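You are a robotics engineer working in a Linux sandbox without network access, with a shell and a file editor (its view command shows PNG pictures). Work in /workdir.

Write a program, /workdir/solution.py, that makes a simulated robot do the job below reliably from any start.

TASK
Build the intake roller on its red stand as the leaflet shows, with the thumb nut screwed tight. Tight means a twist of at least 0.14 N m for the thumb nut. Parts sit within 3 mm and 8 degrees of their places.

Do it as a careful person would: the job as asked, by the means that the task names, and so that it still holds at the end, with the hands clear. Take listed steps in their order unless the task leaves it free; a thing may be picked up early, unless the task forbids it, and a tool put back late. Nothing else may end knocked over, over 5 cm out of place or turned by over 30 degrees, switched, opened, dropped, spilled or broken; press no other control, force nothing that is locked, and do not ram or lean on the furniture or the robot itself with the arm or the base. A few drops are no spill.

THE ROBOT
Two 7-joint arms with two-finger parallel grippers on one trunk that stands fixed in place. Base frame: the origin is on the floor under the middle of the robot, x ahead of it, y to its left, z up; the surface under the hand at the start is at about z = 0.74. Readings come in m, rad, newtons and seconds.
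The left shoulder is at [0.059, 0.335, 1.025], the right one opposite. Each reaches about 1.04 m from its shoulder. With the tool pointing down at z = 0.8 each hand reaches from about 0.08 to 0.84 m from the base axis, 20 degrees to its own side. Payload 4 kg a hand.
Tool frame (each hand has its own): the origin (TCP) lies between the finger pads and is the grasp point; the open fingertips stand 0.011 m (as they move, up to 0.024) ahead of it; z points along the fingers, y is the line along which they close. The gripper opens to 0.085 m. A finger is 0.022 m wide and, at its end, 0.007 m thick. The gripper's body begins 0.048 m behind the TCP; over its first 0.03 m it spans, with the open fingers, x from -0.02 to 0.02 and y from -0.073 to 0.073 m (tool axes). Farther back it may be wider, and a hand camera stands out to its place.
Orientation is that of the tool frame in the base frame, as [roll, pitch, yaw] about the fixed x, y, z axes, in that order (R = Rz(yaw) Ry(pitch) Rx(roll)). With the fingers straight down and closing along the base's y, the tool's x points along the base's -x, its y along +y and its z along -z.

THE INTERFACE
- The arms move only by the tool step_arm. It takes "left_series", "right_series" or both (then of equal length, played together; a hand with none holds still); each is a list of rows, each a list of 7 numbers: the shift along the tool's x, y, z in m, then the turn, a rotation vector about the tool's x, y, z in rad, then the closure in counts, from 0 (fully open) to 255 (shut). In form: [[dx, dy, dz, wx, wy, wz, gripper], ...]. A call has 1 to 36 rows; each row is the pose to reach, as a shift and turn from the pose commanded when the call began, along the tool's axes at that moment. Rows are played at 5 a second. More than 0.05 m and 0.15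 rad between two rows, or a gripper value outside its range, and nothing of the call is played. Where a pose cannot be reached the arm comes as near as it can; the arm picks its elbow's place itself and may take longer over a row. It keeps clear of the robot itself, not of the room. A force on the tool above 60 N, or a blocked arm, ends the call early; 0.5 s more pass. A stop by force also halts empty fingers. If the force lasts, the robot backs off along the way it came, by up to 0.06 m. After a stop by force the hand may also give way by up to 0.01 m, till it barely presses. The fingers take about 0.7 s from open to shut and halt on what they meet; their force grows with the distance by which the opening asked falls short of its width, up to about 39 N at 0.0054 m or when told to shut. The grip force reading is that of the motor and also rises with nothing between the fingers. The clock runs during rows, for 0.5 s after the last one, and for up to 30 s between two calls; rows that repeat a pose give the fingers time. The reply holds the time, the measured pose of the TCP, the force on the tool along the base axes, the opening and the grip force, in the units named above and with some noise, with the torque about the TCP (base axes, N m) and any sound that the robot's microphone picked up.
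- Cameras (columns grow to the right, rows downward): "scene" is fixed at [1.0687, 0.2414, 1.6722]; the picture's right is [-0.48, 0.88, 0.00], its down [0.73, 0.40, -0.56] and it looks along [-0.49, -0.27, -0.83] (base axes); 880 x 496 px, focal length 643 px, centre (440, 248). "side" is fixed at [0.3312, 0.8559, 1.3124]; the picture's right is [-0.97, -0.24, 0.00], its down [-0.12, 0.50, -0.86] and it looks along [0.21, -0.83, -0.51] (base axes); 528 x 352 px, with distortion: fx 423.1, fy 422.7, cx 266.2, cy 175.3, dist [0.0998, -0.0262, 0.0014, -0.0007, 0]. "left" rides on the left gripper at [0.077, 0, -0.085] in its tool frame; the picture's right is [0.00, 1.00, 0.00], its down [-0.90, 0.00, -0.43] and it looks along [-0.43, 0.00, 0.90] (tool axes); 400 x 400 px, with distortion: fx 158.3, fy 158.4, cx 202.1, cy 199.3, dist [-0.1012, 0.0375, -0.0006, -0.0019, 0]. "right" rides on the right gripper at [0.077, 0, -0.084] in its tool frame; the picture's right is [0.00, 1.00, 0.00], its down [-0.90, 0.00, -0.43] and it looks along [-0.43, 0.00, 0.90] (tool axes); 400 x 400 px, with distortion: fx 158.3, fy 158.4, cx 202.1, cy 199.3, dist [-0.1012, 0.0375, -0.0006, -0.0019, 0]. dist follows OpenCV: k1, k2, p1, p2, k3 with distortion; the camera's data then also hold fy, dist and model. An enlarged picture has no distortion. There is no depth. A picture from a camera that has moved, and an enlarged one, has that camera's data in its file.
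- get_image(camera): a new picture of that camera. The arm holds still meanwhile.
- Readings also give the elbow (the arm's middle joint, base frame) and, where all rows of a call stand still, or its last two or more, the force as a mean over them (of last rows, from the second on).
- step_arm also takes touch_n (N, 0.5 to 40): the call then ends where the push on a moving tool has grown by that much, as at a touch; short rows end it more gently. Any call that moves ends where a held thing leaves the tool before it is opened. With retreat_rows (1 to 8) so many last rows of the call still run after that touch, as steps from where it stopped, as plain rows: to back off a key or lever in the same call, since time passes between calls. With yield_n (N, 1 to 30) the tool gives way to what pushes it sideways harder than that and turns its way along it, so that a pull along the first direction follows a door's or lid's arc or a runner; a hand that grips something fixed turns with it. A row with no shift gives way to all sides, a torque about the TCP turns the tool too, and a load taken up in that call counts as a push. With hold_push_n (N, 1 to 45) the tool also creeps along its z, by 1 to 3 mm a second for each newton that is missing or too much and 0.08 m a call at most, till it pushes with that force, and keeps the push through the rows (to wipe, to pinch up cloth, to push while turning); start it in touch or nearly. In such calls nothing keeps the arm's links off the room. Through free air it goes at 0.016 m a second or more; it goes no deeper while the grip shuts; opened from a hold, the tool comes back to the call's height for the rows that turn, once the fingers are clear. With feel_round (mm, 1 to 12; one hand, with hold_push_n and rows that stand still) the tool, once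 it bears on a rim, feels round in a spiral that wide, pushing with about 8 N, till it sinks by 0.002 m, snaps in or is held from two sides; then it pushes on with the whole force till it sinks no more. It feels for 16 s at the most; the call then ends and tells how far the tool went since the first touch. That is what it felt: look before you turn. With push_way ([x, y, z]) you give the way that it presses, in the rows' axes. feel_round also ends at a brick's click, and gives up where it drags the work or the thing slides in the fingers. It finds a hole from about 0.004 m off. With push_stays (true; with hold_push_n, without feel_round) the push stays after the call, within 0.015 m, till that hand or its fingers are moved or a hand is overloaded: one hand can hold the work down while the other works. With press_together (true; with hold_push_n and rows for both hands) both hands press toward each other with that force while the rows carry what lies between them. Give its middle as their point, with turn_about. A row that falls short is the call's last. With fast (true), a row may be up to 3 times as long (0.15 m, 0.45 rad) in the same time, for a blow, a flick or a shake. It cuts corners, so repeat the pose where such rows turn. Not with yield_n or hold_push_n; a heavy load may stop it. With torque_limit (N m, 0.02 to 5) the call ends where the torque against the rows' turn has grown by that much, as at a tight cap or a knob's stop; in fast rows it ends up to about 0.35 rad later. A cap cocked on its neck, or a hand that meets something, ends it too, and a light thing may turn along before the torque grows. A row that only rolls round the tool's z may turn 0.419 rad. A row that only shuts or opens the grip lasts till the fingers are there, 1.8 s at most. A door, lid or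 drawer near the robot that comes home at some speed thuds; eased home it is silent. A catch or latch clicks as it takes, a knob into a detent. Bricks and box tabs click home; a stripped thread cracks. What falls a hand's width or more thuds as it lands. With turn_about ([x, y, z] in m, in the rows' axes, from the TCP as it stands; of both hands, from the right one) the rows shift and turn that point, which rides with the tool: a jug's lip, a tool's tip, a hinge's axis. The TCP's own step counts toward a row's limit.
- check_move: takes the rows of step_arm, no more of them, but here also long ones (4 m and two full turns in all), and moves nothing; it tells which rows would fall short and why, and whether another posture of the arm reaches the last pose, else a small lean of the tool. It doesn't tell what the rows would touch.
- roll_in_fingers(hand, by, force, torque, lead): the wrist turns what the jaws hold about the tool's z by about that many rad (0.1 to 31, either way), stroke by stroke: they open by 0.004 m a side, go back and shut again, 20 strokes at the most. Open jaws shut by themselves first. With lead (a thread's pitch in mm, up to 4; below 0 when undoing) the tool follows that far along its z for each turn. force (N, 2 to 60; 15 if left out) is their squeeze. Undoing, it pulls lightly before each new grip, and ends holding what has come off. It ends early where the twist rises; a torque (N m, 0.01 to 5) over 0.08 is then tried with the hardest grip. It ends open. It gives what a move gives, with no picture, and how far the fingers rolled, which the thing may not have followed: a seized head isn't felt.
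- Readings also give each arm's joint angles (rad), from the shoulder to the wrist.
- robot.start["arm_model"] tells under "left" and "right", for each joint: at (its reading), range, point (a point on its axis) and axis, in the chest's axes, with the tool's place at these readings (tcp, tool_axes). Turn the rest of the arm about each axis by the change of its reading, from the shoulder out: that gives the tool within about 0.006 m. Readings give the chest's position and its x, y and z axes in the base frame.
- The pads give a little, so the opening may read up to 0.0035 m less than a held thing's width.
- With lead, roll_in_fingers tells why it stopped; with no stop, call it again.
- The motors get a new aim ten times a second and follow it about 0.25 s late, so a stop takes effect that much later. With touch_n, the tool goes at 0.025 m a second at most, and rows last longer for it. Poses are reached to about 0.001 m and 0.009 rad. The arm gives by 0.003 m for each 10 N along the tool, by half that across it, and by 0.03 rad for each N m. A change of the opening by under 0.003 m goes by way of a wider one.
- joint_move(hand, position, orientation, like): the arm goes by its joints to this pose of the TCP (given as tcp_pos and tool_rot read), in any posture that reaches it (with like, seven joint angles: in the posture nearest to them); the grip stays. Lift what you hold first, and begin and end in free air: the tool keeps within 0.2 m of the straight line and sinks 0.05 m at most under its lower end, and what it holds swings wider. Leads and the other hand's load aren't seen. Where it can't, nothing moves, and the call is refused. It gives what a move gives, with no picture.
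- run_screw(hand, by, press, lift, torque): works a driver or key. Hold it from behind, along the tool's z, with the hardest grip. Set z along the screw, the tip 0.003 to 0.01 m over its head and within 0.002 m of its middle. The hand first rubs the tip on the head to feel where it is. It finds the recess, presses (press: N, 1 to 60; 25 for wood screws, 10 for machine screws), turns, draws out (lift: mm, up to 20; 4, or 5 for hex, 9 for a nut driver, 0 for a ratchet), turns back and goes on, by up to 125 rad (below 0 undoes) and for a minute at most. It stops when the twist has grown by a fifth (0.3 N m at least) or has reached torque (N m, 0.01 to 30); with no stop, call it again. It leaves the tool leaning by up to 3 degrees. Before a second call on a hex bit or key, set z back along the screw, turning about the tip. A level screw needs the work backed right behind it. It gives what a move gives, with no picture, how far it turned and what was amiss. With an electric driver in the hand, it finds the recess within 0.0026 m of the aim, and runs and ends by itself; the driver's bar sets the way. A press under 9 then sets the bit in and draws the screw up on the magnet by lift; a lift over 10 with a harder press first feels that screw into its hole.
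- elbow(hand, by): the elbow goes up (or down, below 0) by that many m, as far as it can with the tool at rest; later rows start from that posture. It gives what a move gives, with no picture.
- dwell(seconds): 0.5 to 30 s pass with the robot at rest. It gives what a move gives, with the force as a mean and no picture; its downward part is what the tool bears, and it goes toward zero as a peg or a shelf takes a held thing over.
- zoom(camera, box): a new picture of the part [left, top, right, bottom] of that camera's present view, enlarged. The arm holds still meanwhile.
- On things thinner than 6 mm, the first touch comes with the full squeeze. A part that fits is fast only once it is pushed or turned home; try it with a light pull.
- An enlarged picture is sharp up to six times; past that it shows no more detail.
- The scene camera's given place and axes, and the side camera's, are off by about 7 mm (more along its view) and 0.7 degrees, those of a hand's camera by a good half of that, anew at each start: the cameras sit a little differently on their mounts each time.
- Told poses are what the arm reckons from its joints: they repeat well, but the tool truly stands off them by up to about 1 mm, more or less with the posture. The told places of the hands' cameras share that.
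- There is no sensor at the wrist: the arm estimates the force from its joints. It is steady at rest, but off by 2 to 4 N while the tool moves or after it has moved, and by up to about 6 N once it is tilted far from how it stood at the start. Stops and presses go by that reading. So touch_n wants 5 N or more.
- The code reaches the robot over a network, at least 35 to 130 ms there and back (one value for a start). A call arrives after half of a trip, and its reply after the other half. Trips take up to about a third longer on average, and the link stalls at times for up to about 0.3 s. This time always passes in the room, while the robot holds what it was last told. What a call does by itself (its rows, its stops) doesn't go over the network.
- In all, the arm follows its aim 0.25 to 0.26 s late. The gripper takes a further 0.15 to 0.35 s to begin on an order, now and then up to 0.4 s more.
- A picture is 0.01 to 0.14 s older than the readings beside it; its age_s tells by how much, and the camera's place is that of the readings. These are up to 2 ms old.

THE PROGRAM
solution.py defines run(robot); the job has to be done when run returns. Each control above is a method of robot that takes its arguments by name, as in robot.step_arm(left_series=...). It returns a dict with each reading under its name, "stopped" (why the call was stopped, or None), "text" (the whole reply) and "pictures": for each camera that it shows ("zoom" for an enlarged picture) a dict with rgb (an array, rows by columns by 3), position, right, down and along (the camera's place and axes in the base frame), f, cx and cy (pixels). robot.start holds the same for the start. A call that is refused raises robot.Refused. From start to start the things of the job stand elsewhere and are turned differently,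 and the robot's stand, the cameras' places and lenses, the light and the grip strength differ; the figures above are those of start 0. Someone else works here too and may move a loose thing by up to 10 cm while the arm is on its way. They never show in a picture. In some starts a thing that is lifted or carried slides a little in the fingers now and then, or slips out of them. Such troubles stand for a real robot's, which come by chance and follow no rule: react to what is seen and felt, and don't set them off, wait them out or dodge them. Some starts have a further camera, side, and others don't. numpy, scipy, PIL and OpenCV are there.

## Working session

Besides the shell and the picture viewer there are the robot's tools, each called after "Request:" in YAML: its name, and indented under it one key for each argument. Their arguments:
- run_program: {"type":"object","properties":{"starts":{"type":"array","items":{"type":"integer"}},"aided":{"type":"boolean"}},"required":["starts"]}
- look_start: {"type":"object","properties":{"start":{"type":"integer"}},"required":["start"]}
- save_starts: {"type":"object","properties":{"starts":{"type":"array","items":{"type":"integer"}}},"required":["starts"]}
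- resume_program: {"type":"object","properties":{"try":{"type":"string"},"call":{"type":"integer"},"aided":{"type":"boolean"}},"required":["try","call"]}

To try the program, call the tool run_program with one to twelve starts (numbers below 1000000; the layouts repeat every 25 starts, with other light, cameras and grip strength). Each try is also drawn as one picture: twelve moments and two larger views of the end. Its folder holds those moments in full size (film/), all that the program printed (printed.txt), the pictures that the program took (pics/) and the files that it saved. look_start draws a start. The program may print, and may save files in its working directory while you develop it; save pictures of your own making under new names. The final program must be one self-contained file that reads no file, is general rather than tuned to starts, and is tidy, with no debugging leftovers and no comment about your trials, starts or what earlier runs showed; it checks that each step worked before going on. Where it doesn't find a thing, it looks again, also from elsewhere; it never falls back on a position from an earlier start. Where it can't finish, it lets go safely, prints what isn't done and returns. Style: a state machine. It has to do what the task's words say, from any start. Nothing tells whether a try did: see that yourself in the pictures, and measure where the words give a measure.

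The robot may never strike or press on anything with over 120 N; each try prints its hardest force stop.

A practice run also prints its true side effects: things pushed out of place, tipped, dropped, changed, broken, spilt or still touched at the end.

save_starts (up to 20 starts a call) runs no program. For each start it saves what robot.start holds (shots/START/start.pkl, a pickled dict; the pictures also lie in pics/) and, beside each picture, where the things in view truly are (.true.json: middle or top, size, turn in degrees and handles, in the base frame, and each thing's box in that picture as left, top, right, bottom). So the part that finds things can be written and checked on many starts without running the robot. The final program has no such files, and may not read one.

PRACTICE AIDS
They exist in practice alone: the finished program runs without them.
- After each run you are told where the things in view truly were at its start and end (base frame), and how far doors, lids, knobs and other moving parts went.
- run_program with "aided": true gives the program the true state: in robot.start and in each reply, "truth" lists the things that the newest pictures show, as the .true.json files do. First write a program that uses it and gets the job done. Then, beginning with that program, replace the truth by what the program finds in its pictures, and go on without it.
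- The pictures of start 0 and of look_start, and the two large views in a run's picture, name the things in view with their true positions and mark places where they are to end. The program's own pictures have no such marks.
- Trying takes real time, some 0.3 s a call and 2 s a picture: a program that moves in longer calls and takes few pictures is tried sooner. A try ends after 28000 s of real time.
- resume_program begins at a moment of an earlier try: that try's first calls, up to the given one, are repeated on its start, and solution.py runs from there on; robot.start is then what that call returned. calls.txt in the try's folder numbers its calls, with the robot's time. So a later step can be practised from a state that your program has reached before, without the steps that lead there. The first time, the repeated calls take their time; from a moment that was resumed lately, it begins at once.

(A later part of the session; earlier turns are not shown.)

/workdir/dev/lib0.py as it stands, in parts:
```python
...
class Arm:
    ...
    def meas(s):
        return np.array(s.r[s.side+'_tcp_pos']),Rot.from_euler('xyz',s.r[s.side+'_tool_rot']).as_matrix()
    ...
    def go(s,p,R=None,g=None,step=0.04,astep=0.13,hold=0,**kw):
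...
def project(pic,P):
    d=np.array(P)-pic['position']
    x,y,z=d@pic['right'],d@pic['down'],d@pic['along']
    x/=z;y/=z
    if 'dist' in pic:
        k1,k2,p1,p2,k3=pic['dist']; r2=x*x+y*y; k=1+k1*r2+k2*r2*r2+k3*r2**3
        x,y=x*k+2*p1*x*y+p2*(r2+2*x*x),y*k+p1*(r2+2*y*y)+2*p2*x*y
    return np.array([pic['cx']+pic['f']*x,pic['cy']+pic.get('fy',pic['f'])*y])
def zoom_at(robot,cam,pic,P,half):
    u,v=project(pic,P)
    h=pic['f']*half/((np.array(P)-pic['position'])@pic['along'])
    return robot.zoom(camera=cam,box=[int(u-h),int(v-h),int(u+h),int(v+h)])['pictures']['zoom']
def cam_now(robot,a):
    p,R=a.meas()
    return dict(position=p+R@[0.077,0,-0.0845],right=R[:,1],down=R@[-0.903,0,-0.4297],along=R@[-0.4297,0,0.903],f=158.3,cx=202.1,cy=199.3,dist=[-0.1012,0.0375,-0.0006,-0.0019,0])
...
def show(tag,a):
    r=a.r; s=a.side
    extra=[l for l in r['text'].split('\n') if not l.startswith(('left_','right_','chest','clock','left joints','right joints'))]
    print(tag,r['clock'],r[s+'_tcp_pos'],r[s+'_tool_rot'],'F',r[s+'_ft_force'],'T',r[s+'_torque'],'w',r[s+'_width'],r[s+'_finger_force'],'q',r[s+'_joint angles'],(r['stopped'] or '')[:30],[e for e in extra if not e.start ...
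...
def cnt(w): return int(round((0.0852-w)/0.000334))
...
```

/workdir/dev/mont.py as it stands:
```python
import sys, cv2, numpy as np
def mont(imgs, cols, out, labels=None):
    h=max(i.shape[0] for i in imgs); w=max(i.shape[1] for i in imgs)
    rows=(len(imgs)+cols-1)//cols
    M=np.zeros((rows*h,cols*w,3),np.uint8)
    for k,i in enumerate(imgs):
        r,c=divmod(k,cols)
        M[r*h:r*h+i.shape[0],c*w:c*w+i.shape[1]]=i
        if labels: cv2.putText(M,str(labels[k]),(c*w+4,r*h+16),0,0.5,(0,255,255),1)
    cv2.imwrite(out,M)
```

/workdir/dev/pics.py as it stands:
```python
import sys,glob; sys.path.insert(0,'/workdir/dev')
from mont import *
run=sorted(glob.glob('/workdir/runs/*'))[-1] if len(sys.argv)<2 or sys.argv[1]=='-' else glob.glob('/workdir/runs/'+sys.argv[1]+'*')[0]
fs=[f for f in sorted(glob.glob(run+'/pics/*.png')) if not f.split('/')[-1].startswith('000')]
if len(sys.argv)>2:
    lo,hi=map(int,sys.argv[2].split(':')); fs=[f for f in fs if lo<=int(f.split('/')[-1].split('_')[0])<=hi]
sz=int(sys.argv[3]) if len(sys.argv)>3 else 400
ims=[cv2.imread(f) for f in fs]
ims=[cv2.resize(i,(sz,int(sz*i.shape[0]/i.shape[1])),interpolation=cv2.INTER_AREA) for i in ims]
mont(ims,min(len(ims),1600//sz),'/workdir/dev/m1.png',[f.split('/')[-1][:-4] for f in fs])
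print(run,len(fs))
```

```bash
cd /workdir; python3 dev/pics.py - 100:999; R=$(ls -d runs/* | tail -1); head -6 $R/log.txt | cut -c1-400; sed -n '/^5 pre/,$p' $R/log.txt | grep -v -e '^open' -e '^at' -e '^hover'| sed -e 's/ q \[[^]]*\]//' | cut -c1-250; tail -3 $R/calls.txt
```

```text
/workdir/runs/011_start1 9
L0 37.8 [0.516, 0.0958, 0.8996] [-2.915, -1.558, -0.756] F [-2.8, 3.2, -4.7] T [-0.18, -0.45, -0.13] w 0.04 0.1 q [-0.213, 1.532, -0.71, 2.529, 0.541, -1.909, 1.051]  ['left hand out of reach, approached as far as the arm can: row 1 (row 1: joint 4 at its end (1 is at the shoulder); short by 0.004 m and 0.105 rad)']
R0 37.8 [0.5002, -0.2998, 1.0005] [-3.14, 0.002, 1.573] F [0.8, 0.2, -1.0] T [-0.1, 0.11, -0.11] w 0.0852 0.1 q [-0.363, 0.431, -0.635, 1.553, 0.265, 1.248, 1.26]  ['left hand out of reach, approached as far as the arm can: row 1 (row 1: joint 4 at its end (1 is at the shoulder); short by 0.004 m and 0.105 rad)']
OFF [0.45 0.35 1.  ] 39.1 [0.5162, 0.0961, 0.9002] [-2.801, -1.559, -0.871] F [-2.2, 4.0, -3.7] T [-0.1, -0.3, -0.33] w 0.0852 0.1 q [-0.213, 1.529, -0.712, 2.531, 0.539, -1.908, 1.051]  ['left hand out of reach, approached as far as the arm can: row 1 (row 1: joint 4 at its end (1 is at the shoulder); short by 0.035 m and 0.122 rad)']
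OFF [0.45 0.35 1.  ] 39.9 [0.5161, 0.096, 0.9002] [-2.81, -1.559, -0.862] F [-2.1, 4.0, -3.6] T [-0.09, -0.27, -0.33] w 0.0852 0.1 q [-0.213, 1.529, -0.712, 2.531, 0.539, -1.908, 1.051]  ['left hand out of reach, approached as far as the arm can: row 1 (row 1: joint 4 at its end (1 is at the shoulder); short by 0.035 m and 0.122 rad)']
OFF [0.45 0.35 1.  ] 40.7 [0.5161, 0.0961, 0.9002] [-2.814, -1.559, -0.859] F [-1.7, 3.7, -4.4] T [-0.16, -0.39, -0.31] w 0.0852 0.0 q [-0.213, 1.529, -0.712, 2.531, 0.539, -1.908, 1.051]  ['left hand out of reach, approached as far as the arm can: row 1 (row 1: joint 4 at its end (1 is at the shoulder); short by 0.035 m and 0.122 rad)']
OFF [0.45 0.38 1.  ] 42.4 [0.516, 0.0974, 0.9007] [-2.711, -1.555, -0.964] F [-2.6, 2.3, -4.3] T [-0.14, -0.4, 0.01] w 0.0852 0.0 q [-0.367, 1.691, -0.906, 2.531, 0.569, -1.747, 1.314]  ['left hand out of reach, approached as far as the arm can: row 1 (row 1: joint 4 at its end (1 is at the shoulder); short by 0.037 m and 0.122 rad)']
5 pre 146.2 [0.6461, 0.2933, 0.7939] [-3.14, -0.944, -1.049] F [-2.5, 1.5, -2.1] T [-0.28, -0.18, 0.52] w 0.0372 0.1  []
grip 149.0 [0.6461, 0.2939, 0.7734] [3.14, -0.942, -1.044] F [-1.5, -0.1, -0.8] T [0.07, 0.1, 0.42] w 0.0204 20.2  []
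on 155.6 [0.5997, 0.0291, 0.9668] [3.138, -0.941, -1.044] F [-2.2, 1.1, -1.7] T [-0.12, -0.01, 0.33] w 0.0204 21.2  []
down 159.3 [0.6002, 0.028, 0.8935] [-3.138, -0.946, -1.049] F [-2.2, 1.9, 4.7] T [-0.16, 0.07, 0.34] w 0.0204 21.1  []
bottom z 0.8686978922087618 0.8690000000000001
OFF [0.6   0.029 0.89 ] 161.5 [0.6002, 0.0279, 0.8937] [-3.138, -0.946, -1.051] F [-1.6, 1.5, -2.3] T [-0.17, 0.03, 0.28] w 0.0328 0.0  []
OFF [0.568 0.084 0.941] 162.8 [0.5674, 0.0852, 0.9369] [-3.136, -0.946, -1.051] F [-0.8, 1.4, -2.9] T [-0.26, 0.01, 0.11] w 0.0328 0.0  []
6 pre 166.4 [0.6782, 0.2293, 0.7917] [3.138, -0.942, -0.925] F [-0.9, 1.5, -3.1] T [-0.34, -0.12, 0.14] w 0.0676 0.0  []
grip 169.6 [0.678, 0.2295, 0.7715] [3.138, -0.941, -0.923] F [-1.3, -0.7, -2.0] T [-0.02, -0.02, 0.41] w 0.0508 20.8  []
on 176.4 [0.6009, 0.0258, 0.9638] [3.136, -0.941, -1.044] F [-0.6, 2.0, -1.7] T [-0.14, 0.11, 0.37] w 0.0508 20.8  []
down 178.9 [0.6017, 0.0254, 0.9213] [3.14, -0.944, -1.047] F [-1.2, 1.0, 2.3] T [-0.09, -0.18, 0.24] w 0.0508 20.5  []
bottom z 0.8985437180432743 0.8990000000000001
7 pre 185.4 [0.6498, 0.1264, 0.7939] [3.14, -0.942, -1.571] F [-2.9, -0.1, -1.6] T [-0.08, 0.13, 0.52] w 0.0368 0.0  []
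grip 188.0 [0.6497, 0.1264, 0.7738] [3.138, -0.941, -1.567] F [-2.0, 1.1, 0.3] T [0.03, 0.2, 0.54] w 0.0208 20.6  []
on 196.1 [0.6, 0.0294, 0.9663] [3.135, -0.941, -1.042] F [-1.5, 1.2, -2.5] T [-0.23, -0.08, 0.42] w 0.0208 20.6  []
down 197.7 [0.6003, 0.0288, 0.9431] [3.138, -0.946, -1.046] F [-2.3, 0.9, 3.8] T [-0.11, -0.07, 0.33] w 0.0208 20.2  []
bottom z 0.9182978922087619 0.9190000000000002
8 pre 205.2 [0.4252, 0.11, 0.783] [3.135, -0.941, -1.497] F [-2.0, 1.7, -1.7] T [-0.06, 0.1, 0.41] w 0.0668 0.0  []
grip 208.5 [0.4251, 0.11, 0.7636] [3.135, -0.939, -1.497] F [-2.1, -1.6, -1.0] T [0.25, 0.17, 0.42] w 0.0508 20.7  []
on 216.4 [0.6014, 0.0264, 0.9646] [-3.142, -0.939, -1.047] F [-1.6, 0.4, -3.7] T [-0.15, -0.07, 0.38] w 0.0508 20.4  []
OFF [0.601 0.027 0.951] 217.6 [0.6023, 0.0252, 0.9551] [-3.14, -0.942, -1.05] F [-1.8, 1.6, 5.2] T [-0.08, 0.13, 0.34] w 0.0508 20.5  []
down 217.6 [0.6023, 0.0252, 0.9551] [-3.14, -0.942, -1.05] F [-1.8, 1.6, 5.2] T [-0.08, 0.13, 0.34] w 0.0508 20.5  []
bottom z 0.9323437180432742 0.9320000000000002
OFF [0.57  0.081 1.002] 220.7 [0.5685, 0.0819, 0.9978] [3.14, -0.941, -1.047] F [-0.5, 1.5, -3.9] T [-0.41, -0.08, 0.13] w 0.0636 0.0  []
9 pre 224.8 [0.7263, 0.3245, 0.7934] [3.135, -0.944, -0.731] F [-1.4, -0.6, -2.5] T [-0.17, -0.28, 0.55] w 0.0448 0.1  []
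grip 227.9 [0.7255, 0.3252, 0.7739] [3.134, -0.943, -0.73] F [-2.4, 1.0, -0.6] T [0.02, -0.09, 0.35] w 0.0284 20.3  []
on 235.4 [0.6016, 0.028, 0.9752] [-3.138, -0.948, -1.053] F [-1.4, -0.1, -1.3] T [-0.14, -0.07, 0.4] w 0.0284 20.7 stopped in row 9 (left hand):  []
bottom z 0.9506817107192472 0.9520000000000002
10 pre 243.7 [0.6009, -0.3839, 0.7848] [3.138, 0.0, 1.05] F [-0.9, 0.5, -0.2] T [-0.21, -0.09, 0.01] w 0.0408 0.1  []
grip 246.2 [0.6007, -0.3842, 0.7649] [3.138, 0.0, 1.05] F [-0.3, -0.3, -0.3] T [-0.03, -0.06, -0.03] w 0.024 20.3  []
down 253.9 [0.6034, 0.0202, 0.9941] [3.137, 0.0, 1.051] F [0.6, -0.2, 0.5] T [-0.01, 0.03, 0.05] w 0.024 21.0 stopped in row 11 (right hand) []
bottom z 0.9683181466428629 0.9610000000000002
164 253.9 s step_arm
165 254.1 s zoom
166 254.2 s zoom
```

View /workdir/dev/m1.png

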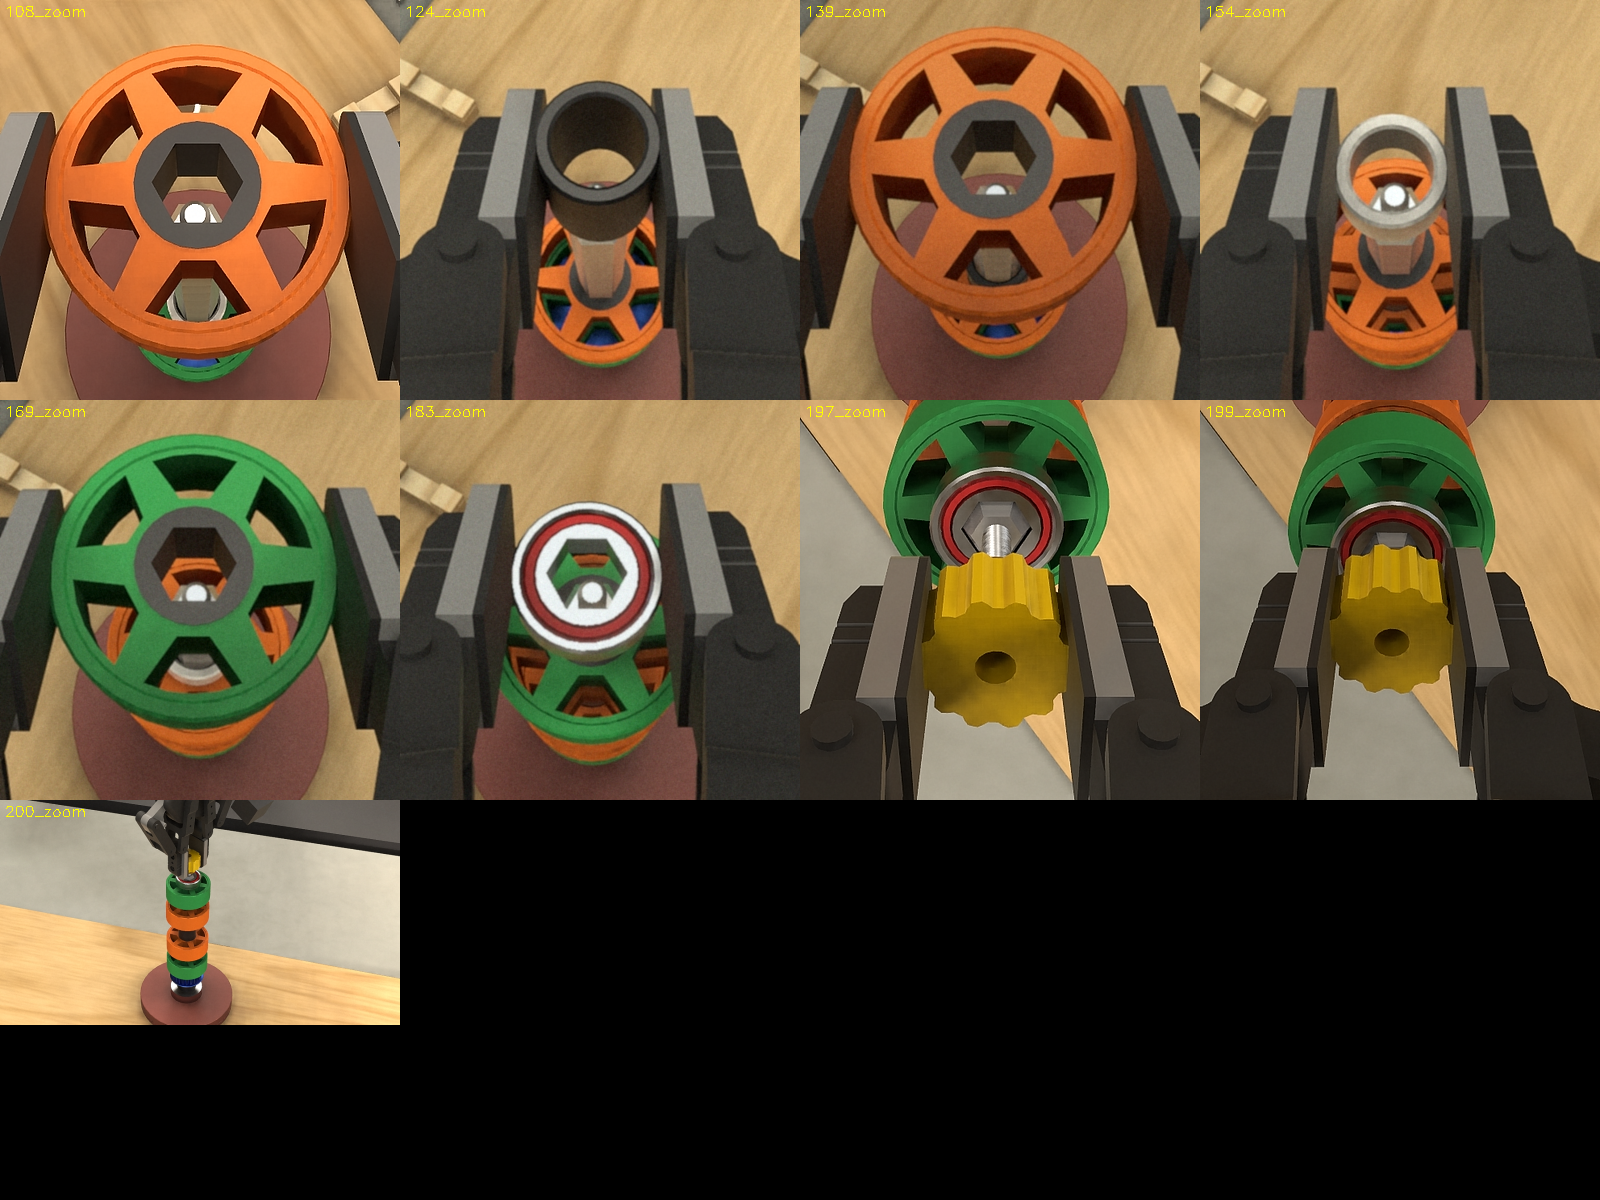

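```bash
cd /workdir; cat dev/lib0.py > solution.py; cat >> solution.py <<'E'
import time
def run(robot):
    A=Arm(robot,'right'); A.g=255
    H=np.array([0.605,0.02,0.977])
    show('start',A)
    for k in range(6):
        t=time.time()
        A.r=robot.roll_in_fingers(hand='right',by=15,force=15,torque=0.2,lead=1.0); show('roll %.0f'%(time.time()-t),A)
        print({k:v for k,v in A.r.items() if not k.startswith(('left','right','chest','text'))},file=open('log.txt','a'))
        zoom_at(robot,'right',cam_now(robot,A),H,0.03)
        if 'twist' in A.r['text'] and k>=2: break
    A.p,A.R=A.meas()
    A.go(A.p+[0,0,0.03],g=cnt(0.04))
    zoom_at(robot,'right',cam_now(robot,A),H,0.03)
E
```

```text
(no output)
```

Request:
resume_program:
  try: "011_start1"
  call: 164

```text
start 1: the program ran to its end; ended at 430 s after 8 calls; force stops 0; side effects: none; picture: runs/012_start1/film.png
truly, at the start (base frame, m): roller shaft middle [0.74, 0.02, 0.767], turned 0.0 degrees; ball bearing middle [0.733, 0.318, 0.753], turned -12.0 degrees; toothed pulley middle [0.657, -0.288, 0.758], turned -31.0 degrees; roller wheel middle [0.426, 0.103, 0.75], turned -176.0 degrees; short spacer middle [0.504, -0.032, 0.755], turned -71.0 degrees; roller wheel middle [0.502, -0.317, 0.759], turned -174.0 degrees; long spacer middle [0.651, 0.285, 0.764], turned 19.0 degrees; roller wheel middle [0.683, 0.224, 0.759], turned 97.0 degrees; short spacer middle [0.65, 0.116, 0.755], turned 90.0 degrees; roller wheel middle [0.737, -0.29, 0.759], turned -138.0 degrees; ball bearing middle [0.717, -0.151, 0.753], turned 33.0 degrees; thumb nut middle [0.6, -0.384, 0.75], turned 44.0 degrees; roller stand middle [0.605, 0.02, 0.764], turned -90.0 degrees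; roller board middle [0.635, 0.02, 0.753], turned -90.0 degrees
truly, at the end (base frame, m): roller shaft middle [0.605, 0.02, 0.867], turned 26.0 degrees; ball bearing middle [0.605, 0.02, 0.956], turned -34.0 degrees; toothed pulley middle [0.605, 0.02, 0.807], turned -34.0 degrees; roller wheel middle [0.605, 0.02, 0.941], turned -154.0 degrees; short spacer middle [0.605, 0.02, 0.842], turned -117.0 degrees; roller wheel middle [0.605, 0.02, 0.859], turned -155.0 degrees; long spacer middle [0.605, 0.019, 0.884], turned 15.0 degrees; roller wheel middle [0.605, 0.02, 0.909], turned 86.0 degrees; short spacer middle [0.605, 0.02, 0.925], turned 116.0 degrees; roller wheel middle [0.605, 0.02, 0.826], turned -154.0 degrees; ball bearing middle [0.605, 0.02, 0.794], turned 26.0 degrees; thumb nut middle [0.605, 0.02, 0.973], turned 41.0 degrees; roller stand middle [0.605, 0.02, 0.764], turned -90.0 degrees; roller board middle [0.635, 0.02, 0.753], turned -90.0 degrees; leaflet middle [0.895, 0.02, 0.873], turned -90.0 degrees
```

```bash
cd /workdir; python3 dev/pics.py - 100:999 300; R=$(ls -d runs/* | tail -1); cat $R/log.txt | cut -c1-700; tail -12 $R/calls.txt
```

```text
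/workdir/runs/012_start1 4
start 253.9 [0.6035, 0.0203, 0.9942] [3.136, 0.0, 1.051] F [0.6, -0.2, 0.5] T [-0.01, 0.03, 0.05] w 0.024 21.0 q [0.415, 0.972, -0.648, 0.579, 0.529, 1.681, 0.298] stopped in row 11 (right hand) []
roll 245 315.1 [0.6021, 0.0194, 0.9924] [-3.13, 0.011, -1.393] F [0.2, 0.2, -0.7] T [-0.04, -0.01, -0.02] w 0.0368 0.1 q [0.621, 0.885, 0.176, 0.654, -0.141, 1.595, -1.908]  ['fingers rolled: 14.992', 'strokes: 6']
{'stopped': None, 'clock': 315.1, 'fingers rolled': 14.992, 'strokes': 6, 'pictures': {}}
roll 195 375.6 [0.6022, 0.018, 0.9911] [-3.14, 0.012, -2.267] F [0.1, -0.5, 0.1] T [0.15, -0.02, 0.05] w 0.0368 0.1 q [0.681, 0.894, 0.38, 0.66, -0.298, 1.611, -2.717]  ['fingers rolled: 13.439', 'strokes: 5']
{'stopped': None, 'clock': 375.6, 'fingers rolled': 13.439, 'strokes': 5, 'pictures': {}}
roll 139 428.6 [0.6035, 0.0197, 0.9899] [-3.124, 0.009, -1.26] F [-1.3, 1.5, 0.2] T [-0.31, -0.26, 0.02] w 0.0356 0.1 q [0.634, 0.887, 0.218, 0.661, -0.175, 1.587, -1.759] the twist at the wrist rose to ['fingers rolled: 8.884', 'strokes: 5']
{'stopped': 'the twist at the wrist rose to the torque asked for', 'clock': 428.6, 'fingers rolled': 8.884, 'strokes': 5, 'pictures': {}}
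161 249.8 s step_arm
162 251.1 s step_arm
163 251.2 s zoom
164 253.9 s step_arm
165 315.1 s roll_in_fingers
166 315.2 s zoom
167 375.6 s roll_in_fingers
168 375.7 s zoom
169 428.6 s roll_in_fingers
170 428.7 s zoom
171 430.0 s step_arm
172 430.1 s zoom
```

View /workdir/dev/m1.png

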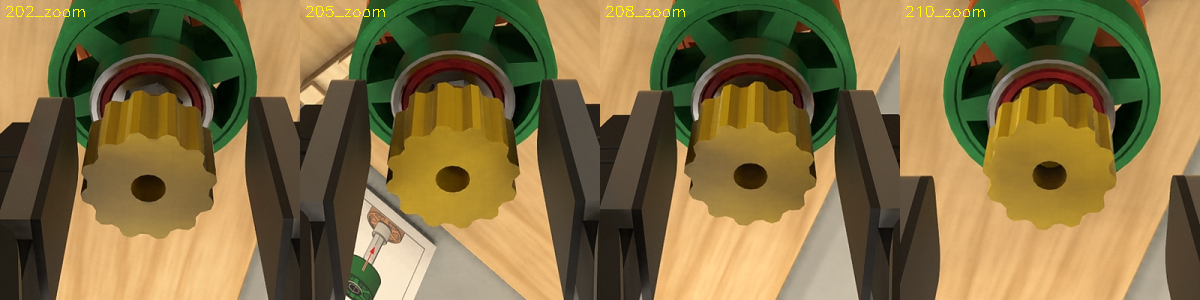

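```bash
cd /workdir
python3 - <<'E'
import sys,json,pickle,os; sys.path.insert(0,'dev')
from mont import *
from lib0 import project
import numpy as np
ims=[]
for s in range(25):
    d=pickle.load(open(f'shots/{s}/start.pkl','rb'))
    st=[t for c in d['pictures'] for t in json.load(open(f'shots/{s}/pics/000_{c}.true.json'))['things'] if t['name']=='roller stand'][0]['centre']
    C=np.array([st[0]+0.29,st[1],0.873]); up=np.array([0.193,0,0.265]); up/=np.linalg.norm(up); n=np.array([-up[2],0,up[0]])
    best=max((c for c in d['pictures'] if c in('scene','side')),key=lambda c:(lambda v:(v@n)/np.linalg.norm(v)**2*d['pictures'][c]['f'])(d['pictures'][c]['position']-C))
    pic=d['pictures'][best]
    U,V=np.meshgrid(np.linspace(0.22,-0.22,300),np.linspace(0.17,-0.17,220))
    P=C+U[...,None]*np.array([0,1,0])+V[...,None]*up
    uv=project(pic,P.reshape(-1,3)).astype(np.float32)
    ims.append(cv2.remap(pic['rgb'][:,:,::-1],uv[0].reshape(220,300),uv[1].reshape(220,300),cv2.INTER_CUBIC))
mont(ims,5,'dev/m1.png',list(range(25)))
E
```

```text
(no output)
```

View /workdir/dev/m1.png

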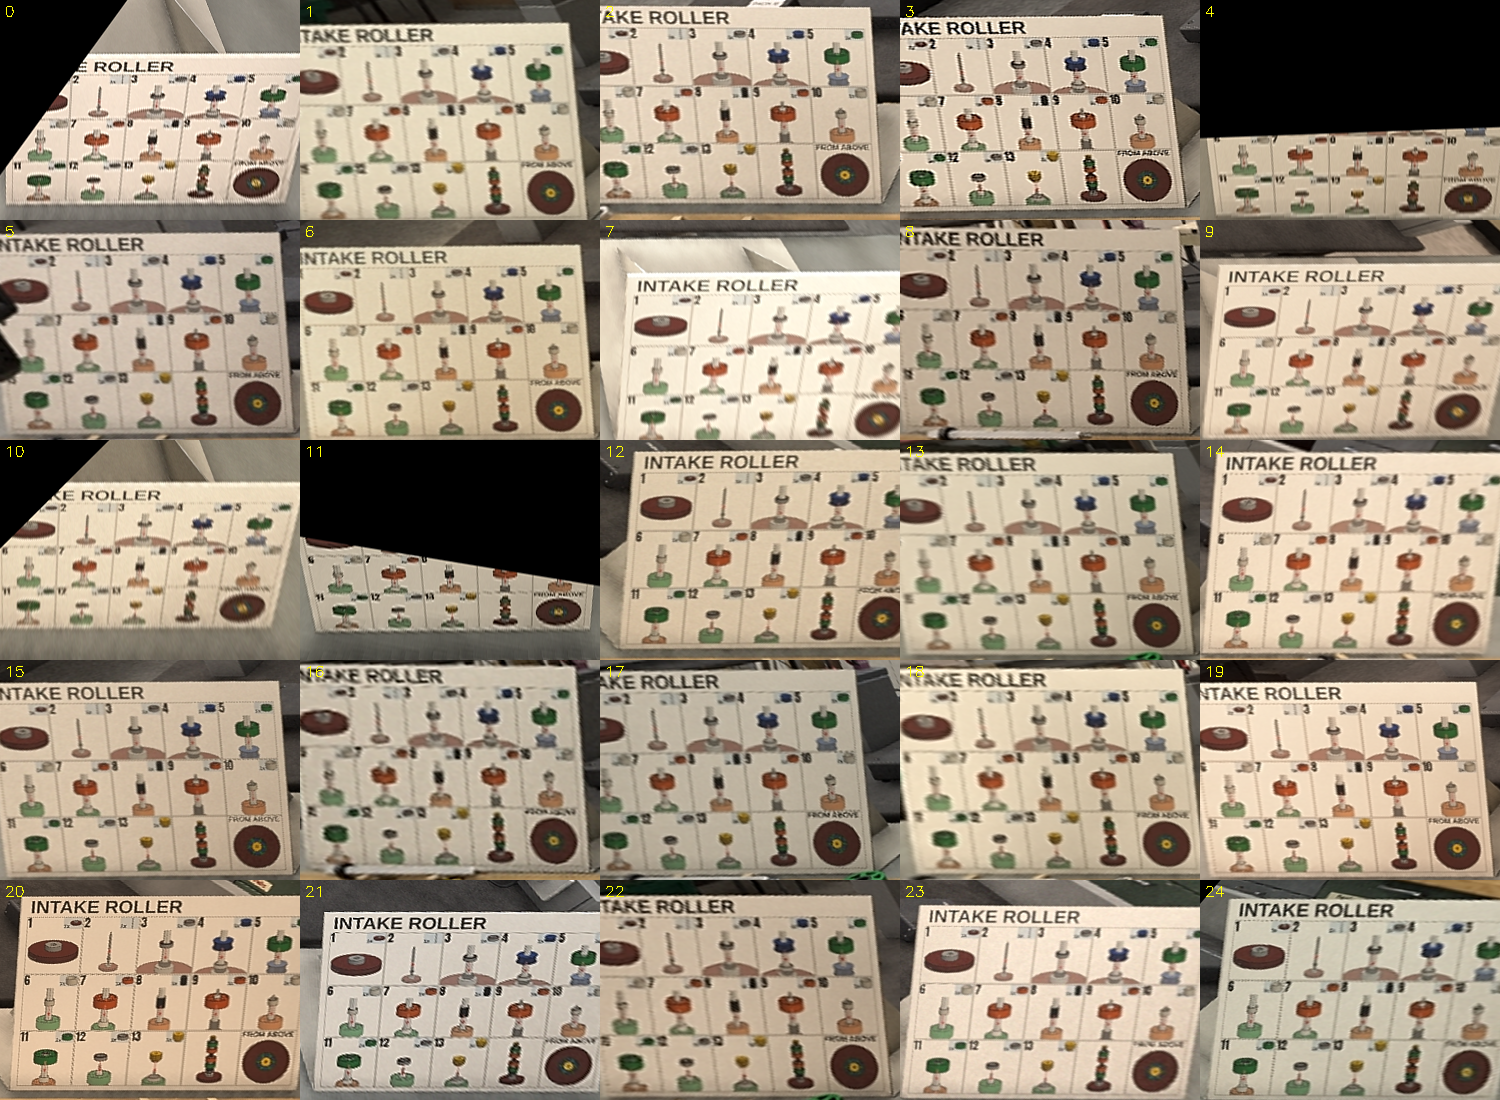

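```bash
cd /workdir; python3 - <<'E'
import json,numpy as np,cv2
p=json.load(open('runs/004_start2/pics/003_left.json'))
K=np.array([[p['f'],0,p['cx']],[0,p['fy'],p['cy']],[0,0,1]])
def ray(u,v):
    x,y=cv2.undistortPoints(np.array([[[u,v]]],float),K,np.array(p['dist'],float))[0,0]
    return x*np.array(p['right'])+y*np.array(p['down'])+np.array(p['along'])
o=np.array(p['position'])
for a,b in [((195,98),(605,100)),((232,387),(572,385))]:
    ra,rb=ray(a[0]/2,a[1]/2),ray(b[0]/2,b[1]/2)
    ra/=ra@p['along'];rb/=rb@p['along']
    t=0.42/abs(ra[1]-rb[1]); print(o+t*ra,o+t*rb)
# table corners from the scene picture of start 0 / 4
import pickle
for s,pts in [(4,[(114,138),(756,147)]),(0,[(297,64),(872,276),(16,345)]),(2,[(819,446),(521,86),(270,131)])]:
    d=pickle.load(open(f'shots/{s}/start.pkl','rb'))['pictures']['scene']
    for u,v in pts:
        r=(u-d['cx'])/d['f']*d['right']+(v-d['cy'])/d['f']*d['down']+d['along']
        print(s,(d['position']+r*(0.74-d['position'][2])/r[2]).round(3))
# joint angles in the experiment
import re
for l in open('runs/011_start1/log.txt'):
    if re.match(r'\d+ pre|hover|down',l): print(l.split()[0],re.search(r' q (\[[^]]*\])',l).group(1))
E
```

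```text
[ 0.80138652 -0.14391486  0.74297901] [0.80225621 0.27608514 0.74298466]
[ 0.95030753 -0.14349033  1.00618993] [0.95049135 0.27650967 1.00357271]
4 [ 0.207 -0.58   0.74 ]
4 [0.214 0.597 0.74 ]
0 [ 0.237 -0.565  0.74 ]
0 [0.212 0.612 0.74 ]
0 [ 0.998 -0.564  0.74 ]
2 [ 1.017 -0.518  0.74 ]
2 [1.029 0.734 0.74 ]
2 [0.191 0.721 0.74 ]
0 [-0.569, 1.293, -0.927, 1.475, -0.143, 0.34, 1.55]
hover [-0.307, 0.695, -0.946, 1.785, -0.356, 0.143, 1.1]
down [-0.298, 1.196, -0.963, 1.888, -0.178, -0.276, 1.312]
1 [-0.918, 1.312, -0.998, 1.648, 0.033, 0.377, 1.536]
hover [-0.311, 0.714, -0.956, 1.777, -0.234, 0.143, 0.986]
2 [-0.707, 1.424, -1.021, 1.065, 0.091, 0.908, 1.6]
hover [-0.304, 0.707, -0.955, 1.777, -0.213, 0.141, 0.962]
3 [-0.407, 1.199, -0.92, 2.253, 0.033, -0.555, 1.175]
hover [-0.319, 0.698, -0.972, 1.778, -0.148, 0.15, 0.892]
4 [-1.194, 1.239, -0.92, 2.407, 0.197, -0.447, 1.292]
hover [-0.325, 0.721, -0.984, 1.778, -0.103, 0.141, 0.864]
down [-0.278, 1.007, -0.925, 1.881, -0.058, -0.161, 1.035]
5 [-0.967, 1.391, -1.131, 1.653, 0.394, 0.417, 1.246]
hover [-0.478, 0.759, -1.103, 1.813, 0.115, 0.175, 0.726]
down [-0.396, 0.962, -0.96, 1.913, 0.208, -0.091, 0.798]
6 [-0.789, 1.321, -1.031, 1.714, 0.424, 0.131, 1.012]
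hover [-0.475, 0.773, -1.112, 1.805, 0.19, 0.176, 0.658]
down [-0.407, 0.909, -0.991, 1.888, 0.255, -0.026, 0.705]
7 [-0.567, 1.525, -1.281, 1.248, 0.464, 0.894, 1.391]
hover [-0.49, 0.775, -1.129, 1.808, 0.234, 0.183, 0.618]
down [-0.438, 0.873, -1.031, 1.88, 0.283, 0.023, 0.653]
8 [-0.78, 1.347, -1.059, 2.149, 0.654, 0.164, 1.096]
hover [-0.478, 0.78, -1.122, 1.806, 0.271, 0.178, 0.585]
down [-0.433, 0.852, -1.04, 1.861, 0.305, 0.051, 0.609]
9 [-0.878, 1.34, -1.04, 1.606, 0.497, 0.157, 0.899]
hover [-0.492, 0.784, -1.136, 1.803, 0.279, 0.19, 0.576]
10 [-0.452, 0.948, -0.651, 1.464, 0.651, 0.949, 0.668]
hover [0.428, 0.974, -0.648, 0.524, 0.534, 1.728, 0.312]
down [0.415, 0.972, -0.648, 0.579, 0.529, 1.681, 0.298]
```

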